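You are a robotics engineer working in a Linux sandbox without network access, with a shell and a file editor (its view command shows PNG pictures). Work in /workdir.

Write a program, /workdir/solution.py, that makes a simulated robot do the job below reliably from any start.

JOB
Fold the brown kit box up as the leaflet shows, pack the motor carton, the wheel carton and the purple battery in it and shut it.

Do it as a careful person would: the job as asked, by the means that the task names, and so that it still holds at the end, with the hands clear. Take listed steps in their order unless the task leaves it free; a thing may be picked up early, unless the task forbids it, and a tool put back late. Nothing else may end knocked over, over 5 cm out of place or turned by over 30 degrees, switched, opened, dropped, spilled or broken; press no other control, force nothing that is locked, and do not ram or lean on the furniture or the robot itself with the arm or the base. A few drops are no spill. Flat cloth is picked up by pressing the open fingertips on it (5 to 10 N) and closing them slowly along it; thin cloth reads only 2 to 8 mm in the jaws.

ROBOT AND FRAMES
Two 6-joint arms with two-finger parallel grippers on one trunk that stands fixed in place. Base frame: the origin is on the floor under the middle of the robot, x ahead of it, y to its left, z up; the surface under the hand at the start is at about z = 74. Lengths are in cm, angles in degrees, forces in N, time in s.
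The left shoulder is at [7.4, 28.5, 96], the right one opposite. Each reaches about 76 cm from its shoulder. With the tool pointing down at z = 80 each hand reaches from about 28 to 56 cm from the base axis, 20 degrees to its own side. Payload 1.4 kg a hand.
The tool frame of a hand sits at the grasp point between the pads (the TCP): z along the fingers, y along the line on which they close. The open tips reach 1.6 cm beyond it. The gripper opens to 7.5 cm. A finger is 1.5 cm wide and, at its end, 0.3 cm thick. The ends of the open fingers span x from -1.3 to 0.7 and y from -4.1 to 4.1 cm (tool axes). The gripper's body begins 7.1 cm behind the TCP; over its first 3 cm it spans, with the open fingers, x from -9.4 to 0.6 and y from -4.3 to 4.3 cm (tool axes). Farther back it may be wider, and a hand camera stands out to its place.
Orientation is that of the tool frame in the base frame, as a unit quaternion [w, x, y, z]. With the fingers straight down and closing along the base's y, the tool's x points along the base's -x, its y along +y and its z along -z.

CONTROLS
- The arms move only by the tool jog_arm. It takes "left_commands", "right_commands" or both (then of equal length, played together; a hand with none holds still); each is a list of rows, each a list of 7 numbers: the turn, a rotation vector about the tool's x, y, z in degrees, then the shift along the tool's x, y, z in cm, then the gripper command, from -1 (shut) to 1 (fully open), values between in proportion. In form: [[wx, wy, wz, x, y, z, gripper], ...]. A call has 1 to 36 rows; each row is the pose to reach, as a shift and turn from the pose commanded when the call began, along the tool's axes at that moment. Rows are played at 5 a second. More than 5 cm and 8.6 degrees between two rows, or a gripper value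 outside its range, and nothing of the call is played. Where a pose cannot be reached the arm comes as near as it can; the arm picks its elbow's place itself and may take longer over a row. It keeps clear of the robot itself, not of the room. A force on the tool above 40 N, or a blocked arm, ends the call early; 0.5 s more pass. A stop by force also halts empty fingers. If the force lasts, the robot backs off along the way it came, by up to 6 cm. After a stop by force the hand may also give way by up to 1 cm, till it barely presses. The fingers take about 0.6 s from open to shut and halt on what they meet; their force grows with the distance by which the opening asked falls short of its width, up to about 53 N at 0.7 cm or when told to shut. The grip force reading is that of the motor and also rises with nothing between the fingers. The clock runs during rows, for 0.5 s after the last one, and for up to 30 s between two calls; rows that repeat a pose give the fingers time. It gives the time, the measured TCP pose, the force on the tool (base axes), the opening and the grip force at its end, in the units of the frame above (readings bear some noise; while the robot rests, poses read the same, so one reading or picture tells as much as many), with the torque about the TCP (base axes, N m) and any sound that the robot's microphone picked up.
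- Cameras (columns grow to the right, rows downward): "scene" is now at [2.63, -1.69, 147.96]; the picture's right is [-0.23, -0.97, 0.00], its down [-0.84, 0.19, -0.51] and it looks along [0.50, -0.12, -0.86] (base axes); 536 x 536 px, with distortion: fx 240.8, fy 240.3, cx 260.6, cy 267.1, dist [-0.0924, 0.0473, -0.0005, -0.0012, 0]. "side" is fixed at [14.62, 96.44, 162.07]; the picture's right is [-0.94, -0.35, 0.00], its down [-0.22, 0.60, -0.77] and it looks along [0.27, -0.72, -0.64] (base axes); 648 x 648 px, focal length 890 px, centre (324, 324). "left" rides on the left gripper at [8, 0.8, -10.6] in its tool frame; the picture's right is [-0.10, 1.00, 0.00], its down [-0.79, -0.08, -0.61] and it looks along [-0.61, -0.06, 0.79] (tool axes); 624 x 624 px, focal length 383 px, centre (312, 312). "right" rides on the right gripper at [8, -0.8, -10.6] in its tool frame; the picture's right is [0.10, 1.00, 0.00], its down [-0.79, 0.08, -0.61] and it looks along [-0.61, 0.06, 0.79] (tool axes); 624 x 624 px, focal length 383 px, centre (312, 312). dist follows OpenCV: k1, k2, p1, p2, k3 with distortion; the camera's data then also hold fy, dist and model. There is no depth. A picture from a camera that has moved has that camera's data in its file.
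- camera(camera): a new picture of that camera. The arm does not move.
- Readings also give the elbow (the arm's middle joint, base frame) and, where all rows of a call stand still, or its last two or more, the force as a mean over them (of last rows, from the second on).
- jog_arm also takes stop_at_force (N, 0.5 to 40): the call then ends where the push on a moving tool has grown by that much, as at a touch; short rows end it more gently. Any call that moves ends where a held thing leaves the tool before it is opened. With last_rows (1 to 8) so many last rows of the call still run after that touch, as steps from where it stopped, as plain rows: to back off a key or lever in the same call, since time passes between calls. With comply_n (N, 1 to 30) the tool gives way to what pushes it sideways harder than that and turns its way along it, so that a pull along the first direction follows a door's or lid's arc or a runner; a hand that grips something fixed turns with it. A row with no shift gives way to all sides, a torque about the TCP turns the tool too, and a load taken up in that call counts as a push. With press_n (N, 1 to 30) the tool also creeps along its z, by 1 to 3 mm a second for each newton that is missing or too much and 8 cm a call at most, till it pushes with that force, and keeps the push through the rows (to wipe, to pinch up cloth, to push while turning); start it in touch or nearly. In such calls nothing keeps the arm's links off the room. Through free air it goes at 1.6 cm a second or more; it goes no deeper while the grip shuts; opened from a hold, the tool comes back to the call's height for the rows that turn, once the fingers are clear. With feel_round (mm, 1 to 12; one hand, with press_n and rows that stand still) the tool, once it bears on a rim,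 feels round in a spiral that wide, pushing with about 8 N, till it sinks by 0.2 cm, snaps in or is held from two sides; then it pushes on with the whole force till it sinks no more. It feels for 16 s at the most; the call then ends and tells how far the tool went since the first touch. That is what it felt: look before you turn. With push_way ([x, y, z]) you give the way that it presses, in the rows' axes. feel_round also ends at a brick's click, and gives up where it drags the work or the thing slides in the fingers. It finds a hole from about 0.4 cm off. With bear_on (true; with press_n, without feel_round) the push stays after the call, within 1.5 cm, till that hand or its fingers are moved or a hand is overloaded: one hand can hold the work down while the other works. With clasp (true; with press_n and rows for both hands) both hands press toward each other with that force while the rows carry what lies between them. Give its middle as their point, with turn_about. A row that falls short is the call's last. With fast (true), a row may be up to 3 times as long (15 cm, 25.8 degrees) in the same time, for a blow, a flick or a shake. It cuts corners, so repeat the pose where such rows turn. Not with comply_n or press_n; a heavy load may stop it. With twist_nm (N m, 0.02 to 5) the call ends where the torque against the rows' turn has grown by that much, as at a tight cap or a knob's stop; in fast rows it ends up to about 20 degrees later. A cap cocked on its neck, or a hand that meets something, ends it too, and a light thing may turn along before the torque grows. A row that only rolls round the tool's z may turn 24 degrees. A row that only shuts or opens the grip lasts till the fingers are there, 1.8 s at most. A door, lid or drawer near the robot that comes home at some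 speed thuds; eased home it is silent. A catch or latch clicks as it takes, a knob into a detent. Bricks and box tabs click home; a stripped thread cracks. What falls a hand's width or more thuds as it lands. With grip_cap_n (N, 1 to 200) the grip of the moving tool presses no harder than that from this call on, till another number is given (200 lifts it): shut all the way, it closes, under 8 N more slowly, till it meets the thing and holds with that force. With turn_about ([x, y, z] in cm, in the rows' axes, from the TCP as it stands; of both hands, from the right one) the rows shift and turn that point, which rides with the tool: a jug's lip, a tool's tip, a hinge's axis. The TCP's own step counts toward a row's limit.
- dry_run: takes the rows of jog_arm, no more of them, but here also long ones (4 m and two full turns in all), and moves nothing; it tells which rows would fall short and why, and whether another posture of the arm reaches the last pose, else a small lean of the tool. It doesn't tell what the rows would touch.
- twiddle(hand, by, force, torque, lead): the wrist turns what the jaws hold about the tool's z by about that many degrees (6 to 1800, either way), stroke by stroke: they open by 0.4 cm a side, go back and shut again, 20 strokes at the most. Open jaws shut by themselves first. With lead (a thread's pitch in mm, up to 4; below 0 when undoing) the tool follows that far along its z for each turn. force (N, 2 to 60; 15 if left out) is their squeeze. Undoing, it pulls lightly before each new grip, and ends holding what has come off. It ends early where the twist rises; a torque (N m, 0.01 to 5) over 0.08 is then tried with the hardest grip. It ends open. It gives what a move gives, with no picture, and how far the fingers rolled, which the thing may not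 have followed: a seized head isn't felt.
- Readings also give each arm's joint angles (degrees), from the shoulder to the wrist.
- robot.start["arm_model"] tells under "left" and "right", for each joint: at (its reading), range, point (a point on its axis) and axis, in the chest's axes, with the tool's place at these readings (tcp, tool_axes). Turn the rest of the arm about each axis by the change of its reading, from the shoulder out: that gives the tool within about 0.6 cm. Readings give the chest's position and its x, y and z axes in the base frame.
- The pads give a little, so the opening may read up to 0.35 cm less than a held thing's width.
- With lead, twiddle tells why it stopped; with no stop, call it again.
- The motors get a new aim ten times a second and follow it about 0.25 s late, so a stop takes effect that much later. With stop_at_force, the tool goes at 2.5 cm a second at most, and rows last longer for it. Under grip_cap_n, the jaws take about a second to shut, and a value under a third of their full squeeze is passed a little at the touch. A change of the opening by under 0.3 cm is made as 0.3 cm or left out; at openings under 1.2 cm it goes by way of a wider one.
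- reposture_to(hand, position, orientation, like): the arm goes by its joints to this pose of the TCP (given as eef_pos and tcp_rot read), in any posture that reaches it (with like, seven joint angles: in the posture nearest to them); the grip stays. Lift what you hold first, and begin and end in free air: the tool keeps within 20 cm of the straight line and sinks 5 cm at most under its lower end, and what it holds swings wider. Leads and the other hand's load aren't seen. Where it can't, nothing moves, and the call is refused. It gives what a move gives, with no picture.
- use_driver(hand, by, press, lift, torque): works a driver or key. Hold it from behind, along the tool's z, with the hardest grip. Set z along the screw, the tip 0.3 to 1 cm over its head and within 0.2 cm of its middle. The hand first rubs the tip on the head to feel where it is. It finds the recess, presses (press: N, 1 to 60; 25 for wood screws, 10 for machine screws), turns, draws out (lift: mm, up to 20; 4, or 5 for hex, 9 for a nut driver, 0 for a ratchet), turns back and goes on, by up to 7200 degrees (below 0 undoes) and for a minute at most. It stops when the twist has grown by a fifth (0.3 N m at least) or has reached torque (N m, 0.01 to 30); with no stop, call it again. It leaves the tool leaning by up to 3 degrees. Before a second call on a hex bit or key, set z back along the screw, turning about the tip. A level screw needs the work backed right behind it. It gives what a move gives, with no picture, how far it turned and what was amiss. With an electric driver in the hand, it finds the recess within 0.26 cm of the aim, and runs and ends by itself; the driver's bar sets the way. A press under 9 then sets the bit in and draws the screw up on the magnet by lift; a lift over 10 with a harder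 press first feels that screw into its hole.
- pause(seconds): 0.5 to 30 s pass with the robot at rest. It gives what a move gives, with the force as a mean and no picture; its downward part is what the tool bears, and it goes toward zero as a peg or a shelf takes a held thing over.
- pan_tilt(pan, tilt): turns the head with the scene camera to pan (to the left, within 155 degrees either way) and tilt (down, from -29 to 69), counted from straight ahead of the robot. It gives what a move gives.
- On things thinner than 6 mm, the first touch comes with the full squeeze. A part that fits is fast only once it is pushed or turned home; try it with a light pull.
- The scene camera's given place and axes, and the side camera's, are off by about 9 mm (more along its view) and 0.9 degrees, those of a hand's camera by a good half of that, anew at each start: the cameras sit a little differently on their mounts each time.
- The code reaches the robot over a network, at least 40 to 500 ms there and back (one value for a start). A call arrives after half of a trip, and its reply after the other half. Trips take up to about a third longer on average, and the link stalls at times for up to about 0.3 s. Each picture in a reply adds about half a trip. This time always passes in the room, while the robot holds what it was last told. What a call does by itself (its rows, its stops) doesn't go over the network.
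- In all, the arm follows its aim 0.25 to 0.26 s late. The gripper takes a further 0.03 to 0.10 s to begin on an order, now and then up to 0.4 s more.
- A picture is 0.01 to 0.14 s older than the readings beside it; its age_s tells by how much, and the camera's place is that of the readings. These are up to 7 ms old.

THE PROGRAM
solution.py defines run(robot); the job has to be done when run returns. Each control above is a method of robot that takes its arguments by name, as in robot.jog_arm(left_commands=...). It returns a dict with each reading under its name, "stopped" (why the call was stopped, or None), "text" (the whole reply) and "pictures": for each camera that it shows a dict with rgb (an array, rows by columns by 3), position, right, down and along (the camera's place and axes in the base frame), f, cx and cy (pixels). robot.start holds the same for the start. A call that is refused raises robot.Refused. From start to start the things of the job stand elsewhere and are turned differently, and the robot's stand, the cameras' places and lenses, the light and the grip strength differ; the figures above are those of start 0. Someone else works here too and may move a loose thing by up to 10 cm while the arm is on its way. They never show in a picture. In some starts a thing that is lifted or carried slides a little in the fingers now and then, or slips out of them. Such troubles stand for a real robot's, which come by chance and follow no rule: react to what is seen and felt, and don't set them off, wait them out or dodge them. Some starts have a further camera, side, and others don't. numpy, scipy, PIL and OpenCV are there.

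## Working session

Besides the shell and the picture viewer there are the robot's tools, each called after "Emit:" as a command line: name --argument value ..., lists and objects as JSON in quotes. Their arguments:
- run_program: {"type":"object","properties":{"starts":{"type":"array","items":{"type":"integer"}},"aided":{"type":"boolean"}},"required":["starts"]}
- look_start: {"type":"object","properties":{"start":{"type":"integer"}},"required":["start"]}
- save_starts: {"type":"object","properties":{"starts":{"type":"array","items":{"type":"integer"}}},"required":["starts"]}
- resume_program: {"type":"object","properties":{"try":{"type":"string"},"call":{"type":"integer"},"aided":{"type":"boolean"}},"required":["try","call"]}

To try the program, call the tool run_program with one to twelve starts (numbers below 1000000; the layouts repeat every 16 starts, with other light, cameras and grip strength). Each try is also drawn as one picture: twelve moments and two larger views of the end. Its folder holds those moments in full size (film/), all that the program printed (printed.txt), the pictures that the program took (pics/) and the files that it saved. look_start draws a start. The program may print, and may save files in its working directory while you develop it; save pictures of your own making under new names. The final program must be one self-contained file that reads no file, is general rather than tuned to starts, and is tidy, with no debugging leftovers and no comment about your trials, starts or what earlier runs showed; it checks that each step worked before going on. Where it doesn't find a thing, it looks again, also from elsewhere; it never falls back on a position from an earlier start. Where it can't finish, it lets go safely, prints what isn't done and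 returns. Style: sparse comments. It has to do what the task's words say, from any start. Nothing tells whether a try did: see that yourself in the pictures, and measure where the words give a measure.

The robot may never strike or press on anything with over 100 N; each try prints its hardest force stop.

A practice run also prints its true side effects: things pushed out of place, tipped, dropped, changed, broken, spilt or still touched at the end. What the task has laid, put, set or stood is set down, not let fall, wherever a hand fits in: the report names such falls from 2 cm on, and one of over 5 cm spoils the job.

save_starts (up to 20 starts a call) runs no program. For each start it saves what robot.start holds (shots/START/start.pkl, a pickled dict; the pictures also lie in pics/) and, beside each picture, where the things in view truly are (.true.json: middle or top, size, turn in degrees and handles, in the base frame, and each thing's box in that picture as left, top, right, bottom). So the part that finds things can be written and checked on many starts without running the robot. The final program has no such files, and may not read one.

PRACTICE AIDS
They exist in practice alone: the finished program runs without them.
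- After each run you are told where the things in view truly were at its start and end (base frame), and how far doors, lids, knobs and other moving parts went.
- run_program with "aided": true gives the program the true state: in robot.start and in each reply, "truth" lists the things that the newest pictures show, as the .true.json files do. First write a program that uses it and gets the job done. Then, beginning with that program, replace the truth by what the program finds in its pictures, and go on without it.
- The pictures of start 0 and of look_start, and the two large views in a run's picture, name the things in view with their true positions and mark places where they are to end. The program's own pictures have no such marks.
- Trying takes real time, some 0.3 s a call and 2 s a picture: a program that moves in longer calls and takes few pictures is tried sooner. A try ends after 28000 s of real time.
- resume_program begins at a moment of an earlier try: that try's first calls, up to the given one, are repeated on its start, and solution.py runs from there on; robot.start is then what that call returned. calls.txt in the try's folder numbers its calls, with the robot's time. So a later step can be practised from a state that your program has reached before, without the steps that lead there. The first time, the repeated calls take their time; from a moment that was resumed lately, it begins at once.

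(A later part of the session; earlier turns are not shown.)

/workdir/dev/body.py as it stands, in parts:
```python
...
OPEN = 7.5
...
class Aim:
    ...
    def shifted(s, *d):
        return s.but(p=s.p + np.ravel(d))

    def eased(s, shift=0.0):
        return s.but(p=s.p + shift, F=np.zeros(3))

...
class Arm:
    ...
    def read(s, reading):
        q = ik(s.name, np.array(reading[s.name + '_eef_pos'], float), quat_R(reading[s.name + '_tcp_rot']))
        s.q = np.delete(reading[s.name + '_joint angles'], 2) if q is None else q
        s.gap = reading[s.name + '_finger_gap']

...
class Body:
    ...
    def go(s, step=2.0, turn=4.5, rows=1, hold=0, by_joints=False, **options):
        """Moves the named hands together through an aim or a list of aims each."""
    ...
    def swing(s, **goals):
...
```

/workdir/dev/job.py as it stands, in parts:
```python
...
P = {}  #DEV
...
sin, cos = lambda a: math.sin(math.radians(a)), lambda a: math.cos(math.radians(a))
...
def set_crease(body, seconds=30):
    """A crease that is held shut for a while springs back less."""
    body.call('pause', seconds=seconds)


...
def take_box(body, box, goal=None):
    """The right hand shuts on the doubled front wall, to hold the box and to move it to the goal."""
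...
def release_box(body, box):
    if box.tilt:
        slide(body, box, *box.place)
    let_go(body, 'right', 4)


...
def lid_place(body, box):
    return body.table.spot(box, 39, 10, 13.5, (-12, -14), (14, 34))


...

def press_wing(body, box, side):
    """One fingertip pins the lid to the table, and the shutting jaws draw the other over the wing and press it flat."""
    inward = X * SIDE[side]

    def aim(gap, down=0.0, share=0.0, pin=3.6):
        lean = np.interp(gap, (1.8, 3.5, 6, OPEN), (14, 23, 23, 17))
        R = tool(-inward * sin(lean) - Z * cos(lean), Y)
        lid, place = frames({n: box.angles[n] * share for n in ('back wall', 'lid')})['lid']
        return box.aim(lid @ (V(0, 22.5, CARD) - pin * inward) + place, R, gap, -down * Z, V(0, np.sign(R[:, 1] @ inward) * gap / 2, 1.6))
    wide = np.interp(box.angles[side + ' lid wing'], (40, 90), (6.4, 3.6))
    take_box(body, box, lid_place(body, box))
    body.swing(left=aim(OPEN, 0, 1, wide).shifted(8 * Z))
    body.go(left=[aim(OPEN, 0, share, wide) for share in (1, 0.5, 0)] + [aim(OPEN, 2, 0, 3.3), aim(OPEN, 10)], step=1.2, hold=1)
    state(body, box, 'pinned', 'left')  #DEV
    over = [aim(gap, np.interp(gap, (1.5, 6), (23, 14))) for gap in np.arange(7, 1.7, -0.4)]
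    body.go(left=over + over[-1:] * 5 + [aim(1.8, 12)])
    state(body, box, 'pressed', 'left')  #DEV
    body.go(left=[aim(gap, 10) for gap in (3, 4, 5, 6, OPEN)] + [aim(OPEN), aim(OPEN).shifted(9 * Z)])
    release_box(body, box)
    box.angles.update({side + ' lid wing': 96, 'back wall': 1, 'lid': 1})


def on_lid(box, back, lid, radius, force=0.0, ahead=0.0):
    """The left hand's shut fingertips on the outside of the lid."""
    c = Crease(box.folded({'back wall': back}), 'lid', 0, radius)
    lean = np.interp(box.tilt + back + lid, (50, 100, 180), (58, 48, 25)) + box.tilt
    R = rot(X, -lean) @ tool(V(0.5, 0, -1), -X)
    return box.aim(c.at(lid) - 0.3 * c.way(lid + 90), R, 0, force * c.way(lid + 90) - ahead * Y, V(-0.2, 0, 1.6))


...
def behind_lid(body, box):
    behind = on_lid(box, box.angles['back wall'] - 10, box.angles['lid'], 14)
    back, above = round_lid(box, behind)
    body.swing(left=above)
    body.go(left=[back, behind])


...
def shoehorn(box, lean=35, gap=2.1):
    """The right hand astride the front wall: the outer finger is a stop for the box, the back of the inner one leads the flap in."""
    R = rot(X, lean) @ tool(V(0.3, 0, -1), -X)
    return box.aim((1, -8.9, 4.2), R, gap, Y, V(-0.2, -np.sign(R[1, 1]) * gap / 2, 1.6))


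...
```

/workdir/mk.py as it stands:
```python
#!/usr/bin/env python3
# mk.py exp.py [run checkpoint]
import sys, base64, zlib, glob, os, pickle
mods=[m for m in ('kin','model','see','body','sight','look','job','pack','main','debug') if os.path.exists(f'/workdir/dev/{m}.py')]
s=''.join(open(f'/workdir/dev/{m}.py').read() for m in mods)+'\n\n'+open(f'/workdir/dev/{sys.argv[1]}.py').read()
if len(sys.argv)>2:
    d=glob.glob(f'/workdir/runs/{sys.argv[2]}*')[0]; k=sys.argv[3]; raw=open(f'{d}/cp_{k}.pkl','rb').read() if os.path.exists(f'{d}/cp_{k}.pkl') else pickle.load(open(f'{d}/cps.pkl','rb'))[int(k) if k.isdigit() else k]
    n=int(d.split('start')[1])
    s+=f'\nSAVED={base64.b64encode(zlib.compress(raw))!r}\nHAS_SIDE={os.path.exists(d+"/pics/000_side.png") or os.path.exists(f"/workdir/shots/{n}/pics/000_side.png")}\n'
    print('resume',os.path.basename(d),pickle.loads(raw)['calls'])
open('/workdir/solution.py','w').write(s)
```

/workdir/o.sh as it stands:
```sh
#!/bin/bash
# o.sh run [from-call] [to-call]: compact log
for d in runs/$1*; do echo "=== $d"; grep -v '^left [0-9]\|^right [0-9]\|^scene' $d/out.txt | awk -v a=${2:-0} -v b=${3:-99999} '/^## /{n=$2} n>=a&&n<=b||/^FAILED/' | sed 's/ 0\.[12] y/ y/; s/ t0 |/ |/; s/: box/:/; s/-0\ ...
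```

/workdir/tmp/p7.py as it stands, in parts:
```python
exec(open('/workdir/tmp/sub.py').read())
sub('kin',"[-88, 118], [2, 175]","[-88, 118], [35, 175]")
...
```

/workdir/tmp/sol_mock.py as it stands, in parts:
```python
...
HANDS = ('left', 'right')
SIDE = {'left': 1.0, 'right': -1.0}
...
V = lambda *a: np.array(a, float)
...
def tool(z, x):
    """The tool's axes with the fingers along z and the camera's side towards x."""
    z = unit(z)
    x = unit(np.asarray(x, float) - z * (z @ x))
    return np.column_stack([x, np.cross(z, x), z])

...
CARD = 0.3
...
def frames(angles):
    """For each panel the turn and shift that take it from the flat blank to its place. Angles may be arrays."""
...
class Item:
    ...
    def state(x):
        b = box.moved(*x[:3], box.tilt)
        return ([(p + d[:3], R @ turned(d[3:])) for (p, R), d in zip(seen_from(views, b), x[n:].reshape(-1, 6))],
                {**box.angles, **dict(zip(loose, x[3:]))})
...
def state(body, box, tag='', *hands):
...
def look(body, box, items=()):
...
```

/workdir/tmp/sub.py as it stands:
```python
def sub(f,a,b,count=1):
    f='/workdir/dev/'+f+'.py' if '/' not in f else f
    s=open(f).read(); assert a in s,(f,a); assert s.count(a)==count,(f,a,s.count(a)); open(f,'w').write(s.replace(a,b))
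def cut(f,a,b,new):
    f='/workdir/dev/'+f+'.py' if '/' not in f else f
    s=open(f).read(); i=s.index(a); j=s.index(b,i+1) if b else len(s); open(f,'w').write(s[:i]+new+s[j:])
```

Emit:
resume_program --try "117_start11" --call 270 --aided true

```text
start 11: the program ran to its end; ended at 1085 s after 209 calls; force stops 0; side effects: none; picture: runs/118_start11/film.png
truly, at the start (base frame, cm): brown kit box middle [38.7, 5.2, 74.1], turned 9.0 degrees; motor carton middle [48.6, -21.8, 75.9], turned -85.0 degrees; brown kit box inside top [38.7, 5.4, 74.3], turned 9.0 degrees; wheel carton middle [41.2, -22.2, 75.6], turned -85.0 degrees; purple battery middle [33.7, -22.6, 75.2], turned -90.0 degrees; blue parts tray middle [41.2, -22.2, 74.6], turned -87.0 degrees; brown kit box inner wall middle [41.3, -11.1, 74.1], turned to 0.0 degrees (shut 90.0, open 0.0); brown kit box left side middle [27.3, 3.4, 74.1], turned to 0.0 degrees (shut 90.0, open 0.0); brown kit box left front ear middle [29.0, -7.7, 74.1], turned to -0.0 degrees (shut 90.0, open 0.0); brown kit box wall top middle [40.9, -8.4, 74.1], turned to -0.0 degrees (shut 90.0, open 0.0); brown kit box front wall middle [40.4, -5.7, 74.1], turned to -0.0 degrees (shut 90.0, open 0.0); brown kit box left back ear middle [25.6, 14.3, 74.1], turned to 0.0 degrees (shut 90.0, open 0.0); brown kit box back wall middle [37.0, 16.2, 74.1], turned to -0.0 degrees (shut 90.0, open 0.0); brown kit box right front ear middle [51.9, -4.1, 74.1], turned to -0.0 degrees (shut 90.0, open 0.0); brown kit box left lid wing middle [24.9, 25.3, 74.1], turned to 0.0 degrees (shut 90.0, open 0.0); brown kit box right side middle [50.1, 7.0, 74.1], turned to 0.0 degrees (shut 90.0, open 0.0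)
truly, at the end (base frame, cm): brown kit box middle [38.9, 10.6, 74.1], turned 7.0 degrees; motor carton middle [48.6, -21.8, 75.9], turned -85.0 degrees; brown kit box inside top [38.9, 10.8, 74.3], turned 7.0 degrees; wheel carton middle [41.2, -22.2, 75.6], turned -85.0 degrees; purple battery middle [33.7, -22.6, 75.2], turned -90.0 degrees; brown kit box wall top middle [40.0, 2.3, 79.0], turned to 82.2 degrees (shut 90.0, open 0.0); brown kit box left lid wing middle [27.8, 31.2, 76.4], turned to 97.1 degrees (shut 90.0, open 0.0); brown kit box left front ear middle [33.8, 1.5, 76.6], turned to 89.6 degrees (shut 90.0, open 0.0); brown kit box front wall middle [40.0, 2.0, 76.6], turned to 89.4 degrees (shut 90.0, open 0.0); brown kit box inner wall middle [39.9, 2.7, 76.7], turned to 96.8 degrees (shut 90.0, open 0.0); brown kit box lid middle [36.2, 32.0, 74.5], turned to 1.8 degrees (shut 90.0, open 0.0); brown kit box lid flap middle [35.2, 40.0, 76.8], turned to 90.8 degrees (shut 90.0, open 0.0); brown kit box left back ear middle [31.4, 18.0, 76.6], turned to 89.9 degrees (shut 90.0, open 0.0); brown kit box back wall middle [37.5, 21.6, 74.2], turned to 0.4 degrees (shut 90.0, open 0.0); brown kit box left side middle [29.8, 9.4, 76.6], turned to 89.0 degrees (shut 90.0, open 0.0); brown kit box right lid wing middle [45.5, 33.5, 76.2], turned to 67.8 degrees (shut 90.0, open 0.0)
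truly, parts that move: brown kit box inner wall turns from 90 (shut) to 0 (open) degrees: 0 at the start, 0 to 97.8 on the way, 96.8 at the end; brown kit box left side turns from 90 (shut) to 0 (open) degrees: 0 at the start, 0 to 89.1 on the way, 89 at the end; brown kit box left front ear turns from 90 (shut) to 0 (open) degrees: -0 at the start, -0 to 89.8 on the way, 89.6 at the end; brown kit box wall top turns from 90 (shut) to 0 (open) degrees: -0 at the start, -0 to 86.1 on the way, 82.2 at the end; brown kit box front wall turns from 90 (shut) to 0 (open) degrees: -0 at the start, -0 to 90.4 on the way, 89.4 at the end; brown kit box left back ear turns from 90 (shut) to 0 (open) degrees: 0 at the start, -13.4 to 169.3 on the way, 89.9 at the end; brown kit box back wall turns from 90 (shut) to 0 (open) degrees: -0 at the start, -3.1 to 90.5 on the way, 0.4 at the end; brown kit box right front ear turns from 90 (shut) to 0 (open) degrees: -0 at the start, -0 to 89.7 on the way, 89.6 at the end
```

```bash
cd /workdir && ./o.sh 118 | grep -v 'seen\|landed\|again\|taken'
```

```text
=== runs/118_start11
## 270 fold wing left
wing place left [ 41.   6.   9.  11. 101.   0.]
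[278 602s] pinched 10: -0.4 0.4 y2 t11 | BW 39 LBE 90 LLW 13 RBE 91 | l -11.1,21.7,11.1 e -0.3,-0.2,-0.2 F 14,-5,-9 g 0.2/53
[280 620s] wing: -0.1 0.2 y-0 t11 | BW 37 LID 4 LBE 90 LLW 112 | l -8.2,21.3,12.4 e -0.3,0.2,0 F 0,-0,-0 g 0.2/52 | r 1.0,-8.1,1.1 e 0,0.2,-0.1 F -1,-2,-9 g 0.9/53
[292 640s] look: 0 0.3 y1 | BW 34 LID 4 LBE 90 LLW 58 RBE 91
## 292 fold wing right
wing place right [ 41.   6.  18.   0. 110.  93.]
[300 662s] pinched 10: 0.1 0.1 y-0 | BW 34 LID 4 LBE 90 RBE 91 | l 10.6,22.4,10.3 e -0.3,-0.1,-0.3 F 0,1,2 g 0.2/53
[302 680s] wing: 0.1 0.1 0.3 y1 t1 | BW 33 LID 3 LBE 90 RBE 91 RLW 111 | l 8.0,21.4,11.7 e 0.1,0.1,-0.5 F -1,1,2 g 0.2/53 | r 1.3,-8.2,1.2 e 0.3,0.1,0 F 0,0,-12 g 0.9/53
[314 700s] look: 0.2 0.2 y1 | BW 34 LID 3 LBE 90 LLW 58 RBE 91 RLW 52
## 314 fold flap
[322 723s] pinched: 0.2 -0.2 y-0 | BW 33 LID 4 LLW 58 RBE 91 RLW 52 | l -0.1,26.6,13.4 e -0.1,0,-0.1 F 0,-0,-0 g 0.2/53 | r 1.2,-8.5,1.5 e 0.2,-0.2,0.3 F -0,0,-3 g 0.9/54
[324 747s] flap: 0.3 -0.1 y-1 | LID 4 FLAP 152 LLW 58 RLW 52 | l 0.4,27.9,3.1 e 0.4,-0.4,-0.2 F 2,2,0 g 0.2/53 | r 1.1,-8.4,1.5 e 0.1,-0.1,0.3 F -0,0,-3 g 0.9/54
[335 765s] look: 0.1 0.1 y-1 | BW 4 LID 3 FLAP 91 LBE 90 LLW 58 RBE 90 RLW 52
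## 335 press wing left
[340 780s] pinned: 0 0.2 y-0 | FLAP 91 LBE 90 LLW 58 | l -5.1,22.3,0.3 e -1.5,-0.2,0 F 1,1,-11 g 7.5/0
[341 786s] pressed: 0.1 0.1 y-0 | FLAP 91 LBE 90 LLW 113 | l -6.9,22.2,0.4 e -3.3,-0.3,0.1 F 2,0,-12 g 1.8/5
[351 801s] look: 0.1 0.1 y-0 | FLAP 91 LBE 90 LLW 67 RBE 90 RLW 52
## 351 press wing left
[356 816s] pinned: -0.1 0.2 y0 | FLAP 91 LBE 90 LLW 67 | l -4.7,22.5,0.3 e -1.1,0,0 F 1,0,-10 g 7.5/0
[357 821s] pressed: -0.1 0.2 y0 | FLAP 91 LBE 90 LLW 137 | l -6.7,22.3,0.4 e -3.1,-0.2,0.1 F 2,0,-12 g 1.9/3
[367 836s] look: -0.1 0.2 y0 | FLAP 91 LBE 90 LLW 77 RBE 90 RLW 52
## 367 press wing left
[372 851s] pinned: -0.1 0.2 y0 | FLAP 91 LBE 90 LLW 77 | l -4.6,22.3,0.3 e -1.0,-0.2,0 F 1,0,-11 g 7.5/0
[373 857s] pressed: -0.1 0.2 y0 | FLAP 91 LBE 90 LLW 154 | l -6.0,22.3,0.4 e -2.4,-0.2,0.1 F 1,0,-12 g 1.8/4
[383 871s] look: -0.1 0.2 y0 | FLAP 91 LBE 90 LLW 87 RBE 90 RLW 52
## 383 press wing left
[388 886s] pinned: -0.3 0.2 y0 | FLAP 91 LBE 90 LLW 87 | l -4.0,22.4,0.3 e -0.4,-0.1,0 F 0,0,-10 g 7.4/0
[389 891s] pressed: -0.3 0.2 y0 | FLAP 91 LBE 90 LLW 170 | l -4.5,22.4,0.4 e -0.9,-0.1,0.1 F 1,0,-12 g 1.8/0
[399 906s] look: -0.3 0.2 y0 | FLAP 91 LBE 90 LLW 97 RBE 90 RLW 52
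## 399 press wing right
[404 922s] pinned: -0.3 0.3 y0 | FLAP 91 RBE 90 RLW 52 | l 4.7,22.4,0.4 e 1.1,-0.1,0.1 F -1,-0,-8 g 7.4/0
[405 927s] pressed: -0.4 0.2 y1 | FLAP 91 RBE 90 RLW 110 | l 6.1,22.1,0.4 e 2.5,-0.4,0.1 F -4,-0,-6 g 1.8/3
[415 942s] look: -0.5 0.1 y2 | FLAP 91 LBE 90 LLW 97 RBE 90 RLW 66
## 415 press wing right
[420 957s] pinned: -0.3 0.1 y0 | FLAP 91 RBE 90 RLW 66 | l 4.4,22.3,0.4 e 0.8,-0.2,0.1 F -1,0,-9 g 7.5/0
[421 963s] pressed: -0.5 0 y1 | FLAP 91 RBE 90 RLW 110 | l 6.0,22.0,0.4 e 2.4,-0.5,0.1 F -3,-0,-7 g 1.9/3
[431 978s] look: -0.5 -0.1 y1 | FLAP 91 LBE 90 LLW 97 RBE 90 RLW 67
## 431 press wing right
[436 993s] pinned: -0.3 0.2 y0 | FLAP 91 RBE 90 RLW 67 | l 4.3,22.5,0.4 e 0.7,0,0.1 F -1,-0,-10 g 7.5/0
[437 998s] pressed: -0.4 0.1 y1 | FLAP 91 RBE 90 RLW 110 | l 6.0,22.0,0.4 e 2.4,-0.5,0.1 F -3,-0,-8 g 1.9/5
[447 1013s] look: -0.5 0 y2 | FLAP 91 LBE 90 LLW 97 RBE 90 RLW 68
## 447 press wing right
[452 1028s] pinned: -0.3 0.2 y1 | FLAP 91 RBE 90 RLW 68 | l 4.3,22.4,0.3 e 0.7,-0.1,0 F -1,-0,-10 g 7.5/0
[453 1034s] pressed: -0.4 0.1 y2 | FLAP 91 RBE 90 RLW 110 | l 5.9,22.3,0.4 e 2.3,-0.2,0.1 F -4,-1,-7 g 1.9/3
[463 1049s] look: -0.5 0.1 y3 | FLAP 91 LBE 90 LLW 97 RBE 90 RLW 68
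## 463 press wing right
[468 1064s] pinned: -0.2 0.2 y1 | FLAP 91 RLW 68 | l 4.3,22.2,0.3 e 0.7,-0.3,0 F -0,0,-11 g 7.4/0
[469 1069s] pressed: -0.4 0 y2 | FLAP 91 RLW 110 | l 6.0,22.1,0.4 e 2.4,-0.4,0.1 F -3,-1,-7 g 1.9/3
[479 1084s] look: -0.5 0 y2 | FLAP 91 LBE 90 LLW 97 RBE 90 RLW 68
FAILED could not press wing right ['exp:1931', 'proceed:1745']
[479 1084s] at failure: -0.2 0.1 y0 | FLAP 91 LBE 90 LLW 97 RBE 90 RLW 68 | l -4.4,19.5,20.1 e 0.1,-0.2,0.1 F -0,0,-1 g 7.5/0 | r -8.1,-14.3,20.2 e 0.3,-0.2,0.2 F -0,1,2 g 7.5/0
```

```bash
cd /workdir && cat > tmp/ed.py <<'EOF'
exec(open('/workdir/tmp/sub.py').read())
cut('job','def press_wing(','def on_lid(', '''def press_wing(body, box, side):
    """One fingertip pins the lid to the table, and the shutting jaws draw the other over the wing and press it flat."""
    inward = X * SIDE[side]

    def aim(gap, down=0.0, share=0.0, pin=3.6):
        lean = np.interp(gap, (1.8, 3.0, 5, OPEN), (14, 28, 29, 11))
        R = tool(-inward * sin(lean) - Z * cos(lean), Y)
        lid, place = frames({n: box.angles[n] * share for n in ('back wall', 'lid')})['lid']
        force = down * (np.interp(gap, (2, 3.5, 5, 6.5), (0, 0.15, 0.15, 0)) * inward - Z)
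        return box.aim(lid @ (V(0, 22.5, CARD) - pin * inward) + place, R, gap, force, V(0, np.sign(R[:, 1] @ inward) * gap / 2, 1.6))
    wide = max(2.9 + 3.95 * cos(box.angles[side + ' lid wing']), 3.6)
    take_box(body, box, lid_place(body, box))
    body.swing(left=aim(OPEN, 0, 1, wide).shifted(8 * Z))
    hover = [aim(OPEN, 0, share, pin).shifted(0.7 * Z) for share, pin in ((1, wide), (0.5, wide), (0, wide), (0, 3.3))]
    body.go(left=hover, step=1.2, hold=2)
    body.go(left=[aim(OPEN), aim(OPEN, 14)], hold=1)
    state(body, box, 'pinned', 'left')  #DEV
    over = [aim(gap, 22) for gap in np.arange(7, 1.7, -0.4)]
    body.go(left=over + over[-1:] * 5 + [aim(1.8, 12)])
    state(body, box, 'pressed', 'left')  #DEV
    body.go(left=[aim(gap, 10) for gap in (3, 4, 5, 6, OPEN)] + [aim(OPEN), aim(OPEN).shifted(9 * Z)])
    release_box(body, box)
    box.angles.update({side + ' lid wing': 96, 'back wall': 1, 'lid': 1})


''')
EOF
python3 tmp/ed.py; ./mk.py e54 118_start11 335; python3 dev/mock.py 11
```

```text
resume 118_start11 335
mock ok 248
```

Emit:
resume_program --try "118_start11" --call 335 --aided true

```text
start 11: the program ran to its end; ended at 1422 s after 284 calls; force stops 0; side effects: none; picture: runs/119_start11/film.png
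truly, at the start (base frame, cm): brown kit box middle [38.7, 5.2, 74.1], turned 9.0 degrees; motor carton middle [48.6, -21.8, 75.9], turned -85.0 degrees; brown kit box inside top [38.7, 5.4, 74.3], turned 9.0 degrees; wheel carton middle [41.2, -22.2, 75.6], turned -85.0 degrees; purple battery middle [33.7, -22.6, 75.2], turned -90.0 degrees; blue parts tray middle [41.2, -22.2, 74.6], turned -87.0 degrees; brown kit box inner wall middle [41.3, -11.1, 74.1], turned to 0.0 degrees (shut 90.0, open 0.0); brown kit box left side middle [27.3, 3.4, 74.1], turned to 0.0 degrees (shut 90.0, open 0.0); brown kit box left front ear middle [29.0, -7.7, 74.1], turned to -0.0 degrees (shut 90.0, open 0.0); brown kit box wall top middle [40.9, -8.4, 74.1], turned to -0.0 degrees (shut 90.0, open 0.0); brown kit box front wall middle [40.4, -5.7, 74.1], turned to -0.0 degrees (shut 90.0, open 0.0); brown kit box left back ear middle [25.6, 14.3, 74.1], turned to 0.0 degrees (shut 90.0, open 0.0); brown kit box back wall middle [37.0, 16.2, 74.1], turned to -0.0 degrees (shut 90.0, open 0.0); brown kit box right front ear middle [51.9, -4.1, 74.1], turned to -0.0 degrees (shut 90.0, open 0.0); brown kit box left lid wing middle [24.9, 25.3, 74.1], turned to 0.0 degrees (shut 90.0, open 0.0); brown kit box right side middle [50.1, 7.0, 74.1], turned to 0.0 degrees (shut 90.0, open 0.0)
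truly, at the end (base frame, cm): brown kit box middle [40.4, 9.1, 74.1], turned 0.0 degrees; motor carton middle [44.3, 9.7, 75.8], turned 90.0 degrees; brown kit box inside top [40.4, 9.3, 74.3], turned 0.0 degrees; wheel carton middle [37.0, 8.5, 75.5], turned 90.0 degrees; purple battery middle [36.8, 3.8, 75.1], turned -90.0 degrees; brown kit box wall top middle [40.4, 0.8, 79.0], turned to 83.6 degrees (shut 90.0, open 0.0); brown kit box left front ear middle [34.2, 0.8, 76.6], turned to 89.6 degrees (shut 90.0, open 0.0); brown kit box left lid wing middle [31.7, 29.8, 79.8], turned to 94.3 degrees (shut 90.0, open 0.0); brown kit box front wall middle [40.4, 0.4, 76.6], turned to 89.4 degrees (shut 90.0, open 0.0); brown kit box lid flap middle [40.3, 37.2, 82.4], turned to 90.3 degrees (shut 90.0, open 0.0); brown kit box inner wall middle [40.4, 1.2, 76.7], turned to 95.5 degrees (shut 90.0, open 0.0); brown kit box lid middle [40.3, 30.2, 77.9], turned to 5.1 degrees (shut 90.0, open 0.0); brown kit box left side middle [31.2, 9.1, 76.6], turned to 89.4 degrees (shut 90.0, open 0.0); brown kit box right lid wing middle [48.9, 29.9, 79.8], turned to 92.6 degrees (shut 90.0, open 0.0); brown kit box left back ear middle [33.9, 17.5, 76.6], turned to 88.3 degrees (shut 90.0, open 0.0); brown kit box back wall middle [40.3, 20.1, 74.7], turned to 13.7 degrees (shut 90.0, open 0.0)
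truly, parts that move: brown kit box inner wall turns from 90 (shut) to 0 (open) degrees: 0 at the start, 0 to 96.9 on the way, 95.5 at the end; brown kit box left side turns from 90 (shut) to 0 (open) degrees: 0 at the start, 0 to 89.5 on the way, 89.4 at the end; brown kit box left front ear turns from 90 (shut) to 0 (open) degrees: -0 at the start, -0 to 89.9 on the way, 89.6 at the end; brown kit box wall top turns from 90 (shut) to 0 (open) degrees: -0 at the start, -0 to 85.5 on the way, 83.6 at the end; brown kit box front wall turns from 90 (shut) to 0 (open) degrees: -0 at the start, -0 to 90.4 on the way, 89.4 at the end; brown kit box left back ear turns from 90 (shut) to 0 (open) degrees: 0 at the start, 0 to 105.9 on the way, 88.3 at the end; brown kit box back wall turns from 90 (shut) to 0 (open) degrees: -0 at the start, -9.6 to 90.6 on the way, 13.7 at the end; brown kit box right front ear turns from 90 (shut) to 0 (open) degrees: -0 at the start, -0 to 89.6 on the way, 89.6 at the end
```

```bash
cd /workdir && ./o.sh 119 | grep -v 'seen\|landed\|again\|taken'
```

```text
=== runs/119_start11
## 335 press wing left
[341 781s] pinned: 0 0.2 y-0 | FLAP 91 LBE 90 LLW 66 | l -3.7,22.4,0.2 e -0.1,-0.1,-0.1 F -0,0,-14 g 7.5/0
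[342 788s] pressed: 0 0.2 y-0 | FLAP 91 LLW 172 RLW 52 | l -3.9,22.3,0.3 e -0.3,-0.2,0 F -0,0,-12 g 1.8/0
[352 803s] look: 0 0.2 y-0 | FLAP 91 LBE 90 LLW 95 RBE 90 RLW 52
## 352 press wing right
[358 820s] pinned: -0.2 0.3 y1 | FLAP 91 RBE 90 RLW 60 | l 3.7,22.4,0.3 e 0.1,-0.1,0 F 0,0,-14 g 7.5/0
[359 826s] pressed: -0.2 0.3 y-0 | FLAP 91 LLW 95 RLW 170 | l 4.0,22.5,0.3 e 0.4,0,0 F -0,-0,-11 g 1.8/0
[369 841s] look: -0.2 0.3 y1 | FLAP 91 LBE 90 LLW 95 RBE 90 RLW 94
## 369 lift lid
   !! 377 stopped in row 9 (left hand): the held thing left the tool
[378 868s] up: 1.1 0.2 0.3 y-1 t1 | BW -3 LBE 90 LLW 96 RBE 90 | l -0.6,4.0,14.1 e -0.6,-0.7,-0.2 F 0,0,0 g 0/41 | r 2.0,-8.0,1.4 e 1.0,0.3,0.2 F -2,-0,-2 g 0.9/53
[391 887s] look: 1.0 0.2 0.3 y-1 t1 | BW -3 LBE 90 LLW 96 RBE 90 RLW 94
## 391 lift lid
[398 912s] up: 0 0.1 y0 | BW 90 LID 27 FLAP -9 LLW 96 RLW 94 | l -0.7,4.3,14.1 e -0.7,-0.3,-0.2 F 1,-2,-1 g 0/41 | r 1.2,-8.2,1.3 e 0.2,0.1,0.1 F -0,-0,-3 g 0.9/53
[409 930s] look: 0 0.1 y0 | BW 35 LID 8 FLAP 5 LBE 90 LLW 96 RBE 90 RLW 94
## 409 fold flap
[416 953s] pinched: 0 0.3 y0 | BW 36 LID 8 FLAP 4 LLW 96 RBE 90 RLW 94 | l -0.1,25.0,14.7 e -0.1,-0.2,-0.5 F -1,1,1 g 0.2/53 | r 1.2,-8.2,1.3 e 0.2,0.1,0.1 F -0,0,-4 g 0.9/53
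[418 976s] flap: 0.1 0.2 y-1 | LID 14 FLAP 144 LLW 96 RLW 94 | l 0.1,28.6,4.6 e 0.1,0.2,1.3 F 1,0,-3 g 0.3/53 | r 1.3,-8.3,1.3 e 0.3,0,0.1 F -0,0,-4 g 0.9/52
[429 994s] look: 0.1 0.2 y-1 | LID 7 FLAP 82 LBE 90 LLW 96 RBE 90 RLW 94
## 429 lift lid
[436 1018s] up: 0.3 -0.9 y0 | BW 90 LID 15 FLAP 86 LLW 96 RLW 94 | l 0.3,5.7,13.6 e 0.3,1.1,-0.6 F 1,-5,-2 g 0/40 | r 1.0,-9.2,0.5 e 0,-0.9,-0.7 F -1,0,2 g 0.8/53
[447 1036s] look: 0.3 -0.8 y0 | BW 34 LID 8 FLAP 83 LBE 90 LLW 96 RLW 94
## 447 move box [38.  7.  0.]
[460 1059s] look: 0.3 0.7 y-0 | BW 32 LID 8 FLAP 83 LBE 90 LLW 96 RBE 90 RLW 94
## 460 pack motor carton
[464 1073s] gripped 3.2: -0.4 0.2 y0 | BW 32 LID 8 FLAP 83 LBE 90 LLW 96 RLW 94 | r 9.3,-29.3,1.6 e 0,0,0 F -0,-0,-0 g 3.2/26
[468 1087s] set: -0.4 0.2 y0 | BW 32 FLAP 83 LBE 90 LLW 96 RBE 90 | r 3.6,0.6,1.8 e -0.2,-0.2,0.4 F 1,1,-4 g 3.2/26
[476 1095s] look: -0.4 0.2 y0 | BW 32 LID 8 FLAP 82 LBE 90 LLW 96 RBE 90 RLW 94
## 476 pack wheel carton
[480 1109s] gripped 4.4: -0.3 0.1 y0 | BW 32 LID 8 FLAP 82 LBE 90 LLW 96 RLW 94 | r 1.9,-29.9,1.4 e 0.1,-0.1,-0.2 F -0,0,2 g 4.3/31
[484 1123s] set: -0.3 0.1 y0 | BW 32 FLAP 82 LBE 90 LLW 96 RBE 90 | r -3.7,2.8,1.6 e -0.3,-0.4,0.2 F 0,1,-4 g 4.3/31
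[492 1131s] look: -0.3 0.1 y0 | BW 32 LID 8 FLAP 82 LBE 90 LLW 96 RBE 90 RLW 94
## 492 pack purple battery
[496 1141s] gripped 2.6: -0.3 0.1 y0 | BW 32 LID 8 FLAP 82 LBE 90 LLW 96 RLW 94 | r -5.9,-30.3,1.3 e -0.3,0,-0.3 F -0,-0,3 g 2.5/31
[499 1150s] set: -0.3 0.1 y0 | BW 32 FLAP 82 LBE 90 LLW 96 RBE 90 | r -3.9,-3.4,1.3 e -0.5,-0.6,-0.1 F 1,1,-3 g 2.5/31
[507 1157s] look: -0.3 0.1 y0 | BW 32 LID 8 FLAP 82 LBE 90 LLW 96 RBE 90 RLW 94
## 507 shut lid
[513 1181s] down: -0.3 0 y0 | BW 90 LID 51 FLAP 82 LBE 90 LLW 96 RBE 90 RLW 94 | l -0.9,3.4,9.5 e -0.9,-0.7,-0.2 F 1,-2,-3 g 0/39 | r 1.0,-8.9,4.1 e 0,0,-0.1 F -0,1,0 g 2.2/1
[514 1182s] down: -0.2 -0.1 y0 | BW 90 LID 62 FLAP 84 LBE 90 LLW 96 RLW 94 | l -0.8,2.5,8.5 e -0.8,-0.6,0 F 1,-3,-4 g 0/39 | r 1.0,-9.1,4.0 e 0,-0.2,-0.2 F -0,1,1 g 2.1/0
[515 1184s] down: 0.1 -0.5 y0 | BW 90 LID 68 FLAP 95 LBE 90 LLW 96 RLW 94 | l -0.4,1.8,7.9 e -0.4,-0.6,0.8 F 3,-5,-9 g 0/40 | r 1.1,-9.5,3.5 e 0.1,-0.6,-0.7 F -1,1,3 g 2.1/0
[517 1187s] pressed: 0.2 -0.6 y0 | BW 91 LID 76 FLAP 82 LBE 90 LLW 96 RLW 94 | l -0.2,1.3,7.2 e -0.2,-0.8,1.8 F 7,-8,-24 g 0/40 | r 0.1,-11.0,5.4 e -0.3,-0.9,-0.6 F 0,2,-1 g 2.1/0
[525 1198s] look: 0.6 -1.2 y0 | BW 50 LID 42 FLAP 68 LBE 90 LLW 96 RBE 90 RLW 94
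## 525 shut lid
[531 1220s] down: -0.1 0 y-1 | BW 84 LID 60 FLAP 68 LBE 106 LLW 94 RLW 93 | l -0.9,2.6,10.3 e -0.9,-1.5,0.5 F -0,1,-1 g 0/41 | r 0.9,-9.0,4.0 e -0.1,-0.1,-0.2 F -0,0,2 g 2.1/0
[532 1222s] down: 0 0 y0 | BW 86 LID 67 FLAP 69 LBE 91 LLW 94 RLW 93 | l -0.9,2.1,9.0 e -0.9,-1.0,0.5 F 2,-3,-6 g 0/41 | r 1.0,-9.2,3.7 e 0,-0.3,-0.5 F -1,-0,3 g 2.1/0
[533 1224s] down: 0.1 -0.1 y0 | BW 90 LID 69 FLAP 89 LBE 91 LLW 94 RLW 93 | l -0.7,1.2,8.1 e -0.7,-1.2,1.0 F 3,-3,-9 g 0/41 | r 1.0,-9.6,3.3 e 0,-0.7,-0.9 F -1,0,4 g 2.1/0
[535 1226s] pressed: 0 0.2 y-2 | BW 87 LID 94 FLAP -53 LBE 89 LLW 94 RLW 93 | l -0.6,1.3,5.5 e -0.6,-0.8,0 F 1,-1,-12 g 0/41 | r 0.1,-11.4,5.1 e -0.2,-1.3,-0.8 F 0,3,-2 g 2.1/0
[543 1238s] look: -0.2 -0.9 y-1 | BW 52 LID 53 FLAP -8 LBE 88 LLW 94 RBE 89 RLW 93
## 543 fold flap
[551 1261s] pinched: 0.1 -0.7 y-0 | BW 51 LID 52 FLAP -6 LLW 94 RBE 89 RLW 93 | l 0,7.1,20.7 e 0,-0.1,-0.2 F -1,0,2 g 0.2/53 | r 1.0,-9.0,1.3 e 0,-0.7,0.1 F -0,1,-2 g 0.9/53
   !! 552 left hand out of reach: row 9 (row 9: the arm would meet the other arm; short by 0.2 cm and 4.0 degrees)
fold flap: a move fell short
   !! 553 left hand out of reach: row 3 (row 3: the arm would meet the other arm; short by 1.1 cm and 0 degrees)
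   !! 553 right hand out of reach: row 3 (row 3: the arm would meet the other arm; short by 0.9 cm and 0 degrees)
   !! 553 stopped in row 3 (left hand): the arm was blocked (hand on something outside)
[563 1276s] look: 0.1 -1.0 y-0 | BW 48 LID 49 FLAP 8 LLW 94 RBE 89 RLW 93
## 563 fold flap
[570 1297s] pinched: -0.3 0.2 y-0 | BW 48 LID 50 FLAP 8 LLW 94 RBE 89 RLW 93 | l -0.2,9.8,20.9 e -0.2,0,-0.2 F 1,0,-1 g 0.2/53 | r 0.9,-8.3,1.1 e -0.1,0,-0.1 F -0,-0,-2 g 0.9/52
[572 1320s] flap: -0.1 0.2 y-0 | LID 9 FLAP 152 LLW 94 RLW 93 | l -0.2,28.5,3.3 e -0.2,0.1,0 F 3,1,1 g 0.2/53 | r 1.0,-8.3,1.1 e 0,0,-0.1 F -0,-0,-2 g 0.9/53
[583 1339s] look: -0.1 0.2 y-0 | BW 8 FLAP 90 LBE 88 LLW 94 RBE 89 RLW 93
## 583 lift lid
[590 1363s] up: -0.2 0.3 y1 | BW 70 LID 55 FLAP 90 LLW 94 RLW 93 | l -0.5,4.1,14.0 e -0.5,-0.6,-0.2 F 0,-0,-1 g 0/41 | r 0.9,-8.1,1.2 e -0.1,0.2,0 F -0,-1,-1 g 0.9/54
[601 1381s] look: -0.2 0.2 y1 | BW 11 LID 5 FLAP 90 LBE 88 LLW 94 RBE 89 RLW 93
## 601 lift lid
[608 1404s] up: -0.3 0.2 y1 | BW 72 LID 54 FLAP 90 LLW 94 RLW 93 | l -0.6,4.0,14.1 e -0.6,-0.7,-0.1 F -0,1,1 g 0/36 | r 0.9,-8.1,1.2 e -0.1,0.2,0 F -0,-1,-2 g 0.9/53
[619 1421s] look: -0.3 0.2 y1 | BW 14 LID 5 FLAP 90 LBE 88 LLW 94 RBE 89 RLW 93
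FAILED could not lift lid ['exp:1934', 'proceed:1748']
[619 1421s] at failure: -0.3 0.1 y0 | BW 14 LID 5 FLAP 90 LBE 88 LLW 94 RBE 89 RLW 93 | l -7.0,19.0,24.4 e 0.1,0.1,0.2 F 0,-0,1 g 7.5/0 | r -6.9,-15.1,19.8 e 0.1,0,-0.2 F -0,-0,-0 g 7.5/0
```

```bash
cd /workdir && for r in runs/09[89]* runs/10[0-5]*; do echo "== $r"; grep -h "down\|pressed\|shut\|click\|heard\|end\|closed" $r/out.txt | cut -c1-210 | tail -9; tail -1 $r/out.txt | cut -c1-200; done
```

```text
== runs/098_start11
[337 925s] at failure: box -1.4 0.1 0.2 y5 t0 | FLAP 2 RLW 133 | l 5.1,22.6,0.3 e 0.0,-0.0,0.0 F 0,0,-0 g 0.0/41 | r 0.2,-8.2,1.2 e 0.0,0.0,0.0 F -0,0,-0 g 0.9/54
== runs/099_start11
[334 931s] look: box -0.2 -0.1 0.2 y0 t0 | LID 1 FLAP 2 RLW 90
== runs/100_start11
[362 1007s] down: box -0.2 -1.3 2.1 y-3 t13 | BW 10 LID 2 | l -1.5,2.9,9.1 e -1.5,-1.1,-0.4 F -0,1,1 g 0.0/41 | r -0.1,-9.8,2.8 e -1.1,-1.6,-1.6 F -0,1,-1 g 1.6/5
[364 1010s] down: box -0.2 -1.3 2.1 y-3 t13 | BW 10 LID 2 | l -1.4,2.2,7.4 e -1.4,-0.7,-0.7 F -0,1,1 g 0.0/41 | r -0.1,-9.8,2.8 e -1.1,-1.6,-1.6 F -0,1,-1 g 1.6/4
[366 1011s] down: box -0.2 -1.3 2.1 y-3 t13 | BW 10 LID 2 | l -1.5,2.1,5.9 e -1.5,-0.3,-0.9 F 0,-0,-1 g 0.0/41 | r -0.1,-9.8,2.8 e -1.1,-1.6,-1.6 F -0,1,-1 g 1.6/5
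[368 1013s] down: box -0.2 -1.3 2.1 y-3 t13 | BW 10 LID 2 | l -1.4,2.1,5.4 e -1.4,-0.2,-1.0 F -0,1,1 g 0.0/40 | r -0.1,-9.8,2.8 e -1.1,-1.6,-1.6 F -0,1,-1 g 1.6/5
[371 1017s] pressed: box -0.4 -1.6 2.6 y-2 t2 | BW 9 LID 2 | l -2.8,3.1,3.0 e -2.8,1.0,-2.5 F -1,2,-0 g 0.0/41 | r -0.1,-9.8,5.4 e -0.5,-0.4,-0.7 F 0,-1,3 g 2.1/7
[374 1021s] look: box 0.2 -3.3 0.1 y-5 t0 | BW 10 LID 1
== runs/101_start11
[345 950s] t0: box 0.1 0.5 0.2 y1 t1 | BW -2 LID 1 FLAP 4 RLW 90
== runs/102_start11
[351 978s] look: box -0.2 0.0 0.1 y0 t0 | BW 7 LLW 97
== runs/103_start11
[369 1030s] down: box -0.1 0.2 0.1 y2 t0 | BW 90 LID 54 FLAP 69 LLW 97 RLW 90 | l -0.8,3.1,9.5 e -0.8,-0.8,-0.0 F 0,-1,-2 g 0.0/41 | r 1.4,-8.7,4.5 e 0.4,0.2,0.3 F -0,1,0 g 2.1/0
[371 1032s] down: box 0.4 -0.5 0.1 y1 t0 | BW 90 LID 60 FLAP 77 LLW 97 RLW 90 | l -0.2,2.0,9.0 e -0.2,-0.8,0.9 F 3,-4,-8 g 0.0/41 | r 1.6,-9.5,3.7 e 0.6,-0.6,-0.5 F -1,1,2 g 2.1/0
[373 1034s] down: box 0.5 -0.7 0.1 y1 t0 | BW 90 LID 69 FLAP 97 LLW 97 | l -0.0,1.3,8.0 e -0.0,-1.0,1.1 F 3,-5,-11 g 0.0/41 | r 1.5,-9.8,3.4 e 0.5,-0.9,-0.8 F -1,1,3 g 2.1/0
[375 1035s] down: box 0.7 -0.9 0.1 y0 t0 | BW 90 LID 71 FLAP 101 LLW 97 RLW 90 | l 0.1,1.0,7.7 e 0.1,-1.2,1.4 F 3,-4,-10 g 0.0/41 | r 1.6,-10.0,3.1 e 0.6,-1.1,-1.1 F -2,1,5 g 2.1/0
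[378 1039s] pressed: box -0.1 -0.4 0.1 y0 t0 | BW 89 LID 93 FLAP 87 LLW 97 | l -0.7,1.7,5.3 e -0.7,-0.4,-0.2 F 1,-1,-11 g 0.0/41 | r 0.1,-10.5,5.5 e -0.3,-0.4,-0.5 F -0,-0,1 g 2.1/0
[383 1054s] look: box 0.0 0.0 0.1 y0 t0 | BW 88 LID 92 FLAP 87 LLW 97
== runs/104_start11
[345 974s] down: box 0.5 -0.6 0.1 y1 t0 | BW 90 LID 41 FLAP 70 LLW 81 RLW 82 | l 0.1,3.5,10.7 e 0.1,-0.5,1.1 F 4,-9,-11 g 0.0/41 | r 2.1,-9.4,4.2 e 1.1,-0.5,0.0 F -1,2,0 g 2.1/1
[346 976s] down: box 1.8 -1.4 0.1 y-3 t0 | BW 91 LID 41 FLAP 70 LLW 80 RLW 82 | l 1.7,2.6,10.8 e 1.7,-0.2,2.7 F 7,-12,-18 g 0.0/40 | r 2.6,-10.3,4.0 e 1.6,-1.4,-0.2 F -1,5,-2 g 2.2/2
[347 978s] down: box 2.8 -1.8 0.1 y-7 t0 | BW 92 LID 41 FLAP 70 LLW 80 RLW 81 | l 3.1,2.1,11.0 e 3.1,-0.2,4.1 F 9,-14,-23 g 0.0/41 | r 3.0,-10.8,3.9 e 2.0,-1.9,-0.3 F -1,6,-2 g 2.2/2
[348 979s] down: box 2.9 -2.0 0.1 y-7 t0 | BW 91 LID 41 FLAP 70 LLW 80 RLW 81 | l 3.2,2.1,10.7 e 3.2,-0.2,4.4 F 10,-14,-24 g 0.0/41 | r 3.0,-10.9,3.9 e 2.0,-2.0,-0.3 F -2,6,-2 g 2.2/2
[350 982s] pressed: box 2.9 -4.1 0.1 y-11 t0 | BW 92 LID 21 LLW 80 | l 2.5,5.1,5.4 e 2.5,3.0,-0.1 F -2,-7,-12 g 0.0/41 | r -0.5,-12.4,4.4 e -0.8,-2.3,-1.5 F 1,5,-2 g 2.2/2
[354 997s] look: box 0.0 0.0 0.1 y0 t0 | BW 56 LID 22 FLAP 70 LLW 80 RLW 80
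== runs/105_start0
   !! 78 right hand out of reach, approached as far as the arm can: row 5 (row 5: joint 4 at its end (1 is at the shoulder); short by 2.2 cm and 0.0 degrees)
   !! 101 right hand out of reach, approached as far as the arm can: row 4 (row 4: joint 4 at its end (1 is at the shoulder); short by 0.5 cm and 0.0 degrees)
   !! 125 right hand out of reach, approached as far as the arm can: row 4 (row 4: joint 4 at its end (1 is at the shoulder); short by 0.5 cm and 0.0 degrees)
[151 336s] down: box 0.2 0.1 0.2 y-2 t0 | FW 1 LS 27 LFE 1 RS 89 RBE 23 | l 8.7,7.9,2.7 e -0.4,0.0,0.3 F 0,-0,-0 g 0.3/9 | r -12.8,-6.1,5.2 e -0.0,-0.0,-0.1 F 0,0,-1 g 0.0/41
[252 530s] down: box 0.3 0.3 0.2 y-1 t0 | FW 15 WT 1 LS 89 LFE 88 RS 89 RFE 92 RBE 12 | l 8.7,5.7,2.6 e -0.4,0.2,0.1 F 0,-1,-3 g 0.2/53 | r 2.4,-17.0,8.4 e 0.0,-0.0,0.1 F 0,0,-1 g 0.0/36
[265 560s] shut: box -0.0 0.2 0.1 y0 t0 | FW 90 WT 84 IW 1 LS 89 LFE 90 LBE -37 RS 81 RFE 143 RBE 12 | r 0.8,-6.9,5.7 e 0.8,1.4,5.2 F 1,2,-16 g 0.0/40
[279 593s] shut: box 0.0 0.0 0.1 y0 t0 | FW 90 WT 85 IW 1 LS 88 LFE 97 LBE -37 RS 82 RFE 145 RBE 12 | r 0.4,-6.8,5.7 e 0.4,1.5,5.2 F 1,1,-15 g 0.0/37
[293 626s] shut: box 0.0 0.0 0.1 y0 t0 | FW 90 WT 86 IW 1 LS 88 LFE 96 LBE -37 RS 82 RFE 145 RBE 12 | r 0.5,-6.9,5.7 e 0.5,1.4,5.2 F 1,2,-17 g 0.0/40
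[307 659s] shut: box 0.0 0.0 0.1 y0 t0 | FW 90 WT 85 IW 1 LS 88 LFE 98 LBE -37 RS 82 RFE 144 RBE 12 | r 0.6,-6.8,5.7 e 0.6,1.5,5.2 F 1,2,-17 g 0.0/36
[316 674s] at failure: box 0.0 0.0 0.1 y0 t0 | FW 53 WT 50 IW 1 LS 89 LFE 89 LBE -37 LLW 1 RFE 93 RBE 12 | l -5.6,18.6,19.9 e 0.1,0.0,-0.1 F -0,-0,0 g 7.5/0 | r -2.5,-15.3,20.0 e 0.1,0.0,-0.0 F -0,0,-
== runs/105_start11
[72 176s] down: box 0.2 -0.2 0.2 y0 t0 | FW 1 LS 26 LFE 1 LBE 1 RS 89 RBE 3 | l 8.7,7.8,3.0 e -0.5,-0.1,0.6 F 0,0,-1 g 0.3/24 | r -12.9,-5.8,5.2 e 0.1,0.1,-0.1 F -0,-0,0 g 0.0/41
[160 307s] at failure: box 0.0 0.0 0.1 y0 t0 | FW 1 LFE 1 LBE 1 LLW 1 RBE 10 | l -2.4,19.2,19.9 e -0.1,-0.0,-0.1 F 0,0,-0 g 7.5/0 | r -5.2,-14.4,19.8 e 0.1,0.2,-0.2 F -0,-0,0 g 7.5/0
== runs/105_start8
[142 281s] at failure: box 0.0 0.0 0.1 y0 t0 | RBE 15 | l -3.8,18.7,19.9 e 0.2,0.0,-0.1 F -0,-0,1 g 7.5/0 | r -4.5,-15.3,19.9 e 0.1,-0.0,-0.1 F -0,0,1 g 7.5/0
```

```bash
cd /workdir && cat > dev/e60.py <<'EOF'
P.update(aided=1)
def exp(body, box):
    back, lid, left = box.angles['back wall'], box.angles['lid'], body.arm['left']
    horn = shoehorn(box)
    body.swing(right=horn.eased(box.R @ V(0, -3, 6)))
    body.go(right=[horn.eased(box.R @ V(0, -1, 0.5)), horn.eased()], step=1)
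    behind_lid(body, box)
    up = [on_lid(box, *row) for row in ((back + 8, lid + 6, 13.5, 1), (62, 24, 12, 1.5), (78, 26, 9, 2.5), (90, 28, 6.5, 3.5)) if row[0] > back]
    body.go(left=up, right=horn, step=1.2, hold=2)
    for angles, slack in (((35, 42, 48), 0.7), ((56, 62), 1.3), ((67,), 1.9)):
        body.go(left=[on_lid(box, 90, a, 6.5, 4, 1.5) for a in angles], step=0.7, hold=2)
        state(body, box, 'down', *HANDS)  #DEV
    for lean, gap, a, f in ((27, 1.9, 72, 7), (19, 1.7, 77, 10), (19, 1.7, 81, 14), (19, 1.7, 84, 19)):
        horn = shoehorn(box, lean, gap)
        body.go(left=on_lid(box, 90, a, 6.5, f, 1.5), right=horn, rows=3, hold=2)
        state(body, box, f'lean {lean} {f}', *HANDS)  #DEV
    for out in (1.2, 2.5):
        body.go(left=on_lid(box, 90, 90, 6.5, 14, 1.5), right=horn.eased(-out * horn.R[:, 2]), rows=3, hold=2)
        state(body, box, 'out', *HANDS)  #DEV
    body.go(left=[on_lid(box, 90, 90, 6.5), on_lid(box, 90, 90, 6.5).shifted(10 * Z)], right=horn.eased(-8 * horn.R[:, 2]), step=1)
    state(body, box, 'free', *HANDS)  #DEV
    set_crease(body, 20)
    look(body, box)
EOF
./mk.py e60 119_start11 507; python3 dev/mock.py 11
```

```text
resume 119_start11 507
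mock ok 47
  near /exp:1946: arms/sent/plate/table/joint/endlag/items [  8.4   7.3   1.9   8.5  39.7 -21.   12.3]
```

Emit:
resume_program --try "119_start11" --call 507 --aided true

```text
start 11: the program ran to its end; ended at 1210 s after 25 calls; force stops 0; side effects: none; picture: runs/120_start11/film.png
truly, at the start (base frame, cm): brown kit box middle [38.7, 5.2, 74.1], turned 9.0 degrees; motor carton middle [48.6, -21.8, 75.9], turned -85.0 degrees; brown kit box inside top [38.7, 5.4, 74.3], turned 9.0 degrees; wheel carton middle [41.2, -22.2, 75.6], turned -85.0 degrees; purple battery middle [33.7, -22.6, 75.2], turned -90.0 degrees; blue parts tray middle [41.2, -22.2, 74.6], turned -87.0 degrees; brown kit box inner wall middle [41.3, -11.1, 74.1], turned to 0.0 degrees (shut 90.0, open 0.0); brown kit box left side middle [27.3, 3.4, 74.1], turned to 0.0 degrees (shut 90.0, open 0.0); brown kit box left front ear middle [29.0, -7.7, 74.1], turned to -0.0 degrees (shut 90.0, open 0.0); brown kit box wall top middle [40.9, -8.4, 74.1], turned to -0.0 degrees (shut 90.0, open 0.0); brown kit box front wall middle [40.4, -5.7, 74.1], turned to -0.0 degrees (shut 90.0, open 0.0); brown kit box left back ear middle [25.6, 14.3, 74.1], turned to 0.0 degrees (shut 90.0, open 0.0); brown kit box back wall middle [37.0, 16.2, 74.1], turned to -0.0 degrees (shut 90.0, open 0.0); brown kit box right front ear middle [51.9, -4.1, 74.1], turned to -0.0 degrees (shut 90.0, open 0.0); brown kit box left lid wing middle [24.9, 25.3, 74.1], turned to 0.0 degrees (shut 90.0, open 0.0); brown kit box right side middle [50.1, 7.0, 74.1], turned to 0.0 degrees (shut 90.0, open 0.0)
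truly, at the end (base frame, cm): brown kit box middle [36.6, 5.6, 74.1], turned -25.0 degrees; motor carton middle [48.6, -21.8, 75.9], turned -85.0 degrees; brown kit box inside top [36.7, 5.8, 74.3], turned -25.0 degrees; wheel carton middle [41.2, -22.2, 75.6], turned -85.0 degrees; purple battery middle [33.7, -22.6, 75.2], turned -90.0 degrees; brown kit box wall top middle [33.1, -2.0, 79.0], turned to 83.7 degrees (shut 90.0, open 0.0); brown kit box front wall middle [33.0, -2.3, 76.6], turned to 89.4 degrees (shut 90.0, open 0.0); brown kit box inner wall middle [33.3, -1.6, 76.7], turned to 95.4 degrees (shut 90.0, open 0.0); brown kit box left lid wing middle [37.9, 28.7, 77.6], turned to 95.1 degrees (shut 90.0, open 0.0); brown kit box right side middle [45.0, 1.7, 76.6], turned to 88.9 degrees (shut 90.0, open 0.0); brown kit box left back ear middle [34.4, 16.2, 76.6], turned to 82.3 degrees (shut 90.0, open 0.0); brown kit box left side middle [28.3, 9.5, 76.6], turned to 88.9 degrees (shut 90.0, open 0.0); brown kit box lid middle [45.7, 25.1, 75.7], turned to 8.2 degrees (shut 90.0, open 0.0); blue parts tray middle [41.2, -22.2, 74.6], turned -87.0 degrees; brown kit box back wall middle [41.3, 15.7, 74.2], turned to 1.6 degrees (shut 90.0, open 0.0); brown kit box lid flap middle [49.9, 34.2, 77.1], turned to -7.8 degrees (shut 90.0, open 0.0)
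truly, parts that move: brown kit box inner wall turns from 90 (shut) to 0 (open) degrees: 0 at the start, 0 to 97.3 on the way, 95.4 at the end; brown kit box left side turns from 90 (shut) to 0 (open) degrees: 0 at the start, 0 to 89.1 on the way, 88.9 at the end; brown kit box left front ear turns from 90 (shut) to 0 (open) degrees: -0 at the start, -0 to 90 on the way, 89.6 at the end; brown kit box wall top turns from 90 (shut) to 0 (open) degrees: -0 at the start, -0 to 84.7 on the way, 83.7 at the end; brown kit box front wall turns from 90 (shut) to 0 (open) degrees: -0 at the start, -0 to 90.5 on the way, 89.4 at the end; brown kit box left back ear turns from 90 (shut) to 0 (open) degrees: 0 at the start, 0 to 90.3 on the way, 82.3 at the end; brown kit box back wall turns from 90 (shut) to 0 (open) degrees: -0 at the start, -5.4 to 90.5 on the way, 1.6 at the end; brown kit box right front ear turns from 90 (shut) to 0 (open) degrees: -0 at the start, -0 to 89.7 on the way, 89.7 at the end
```

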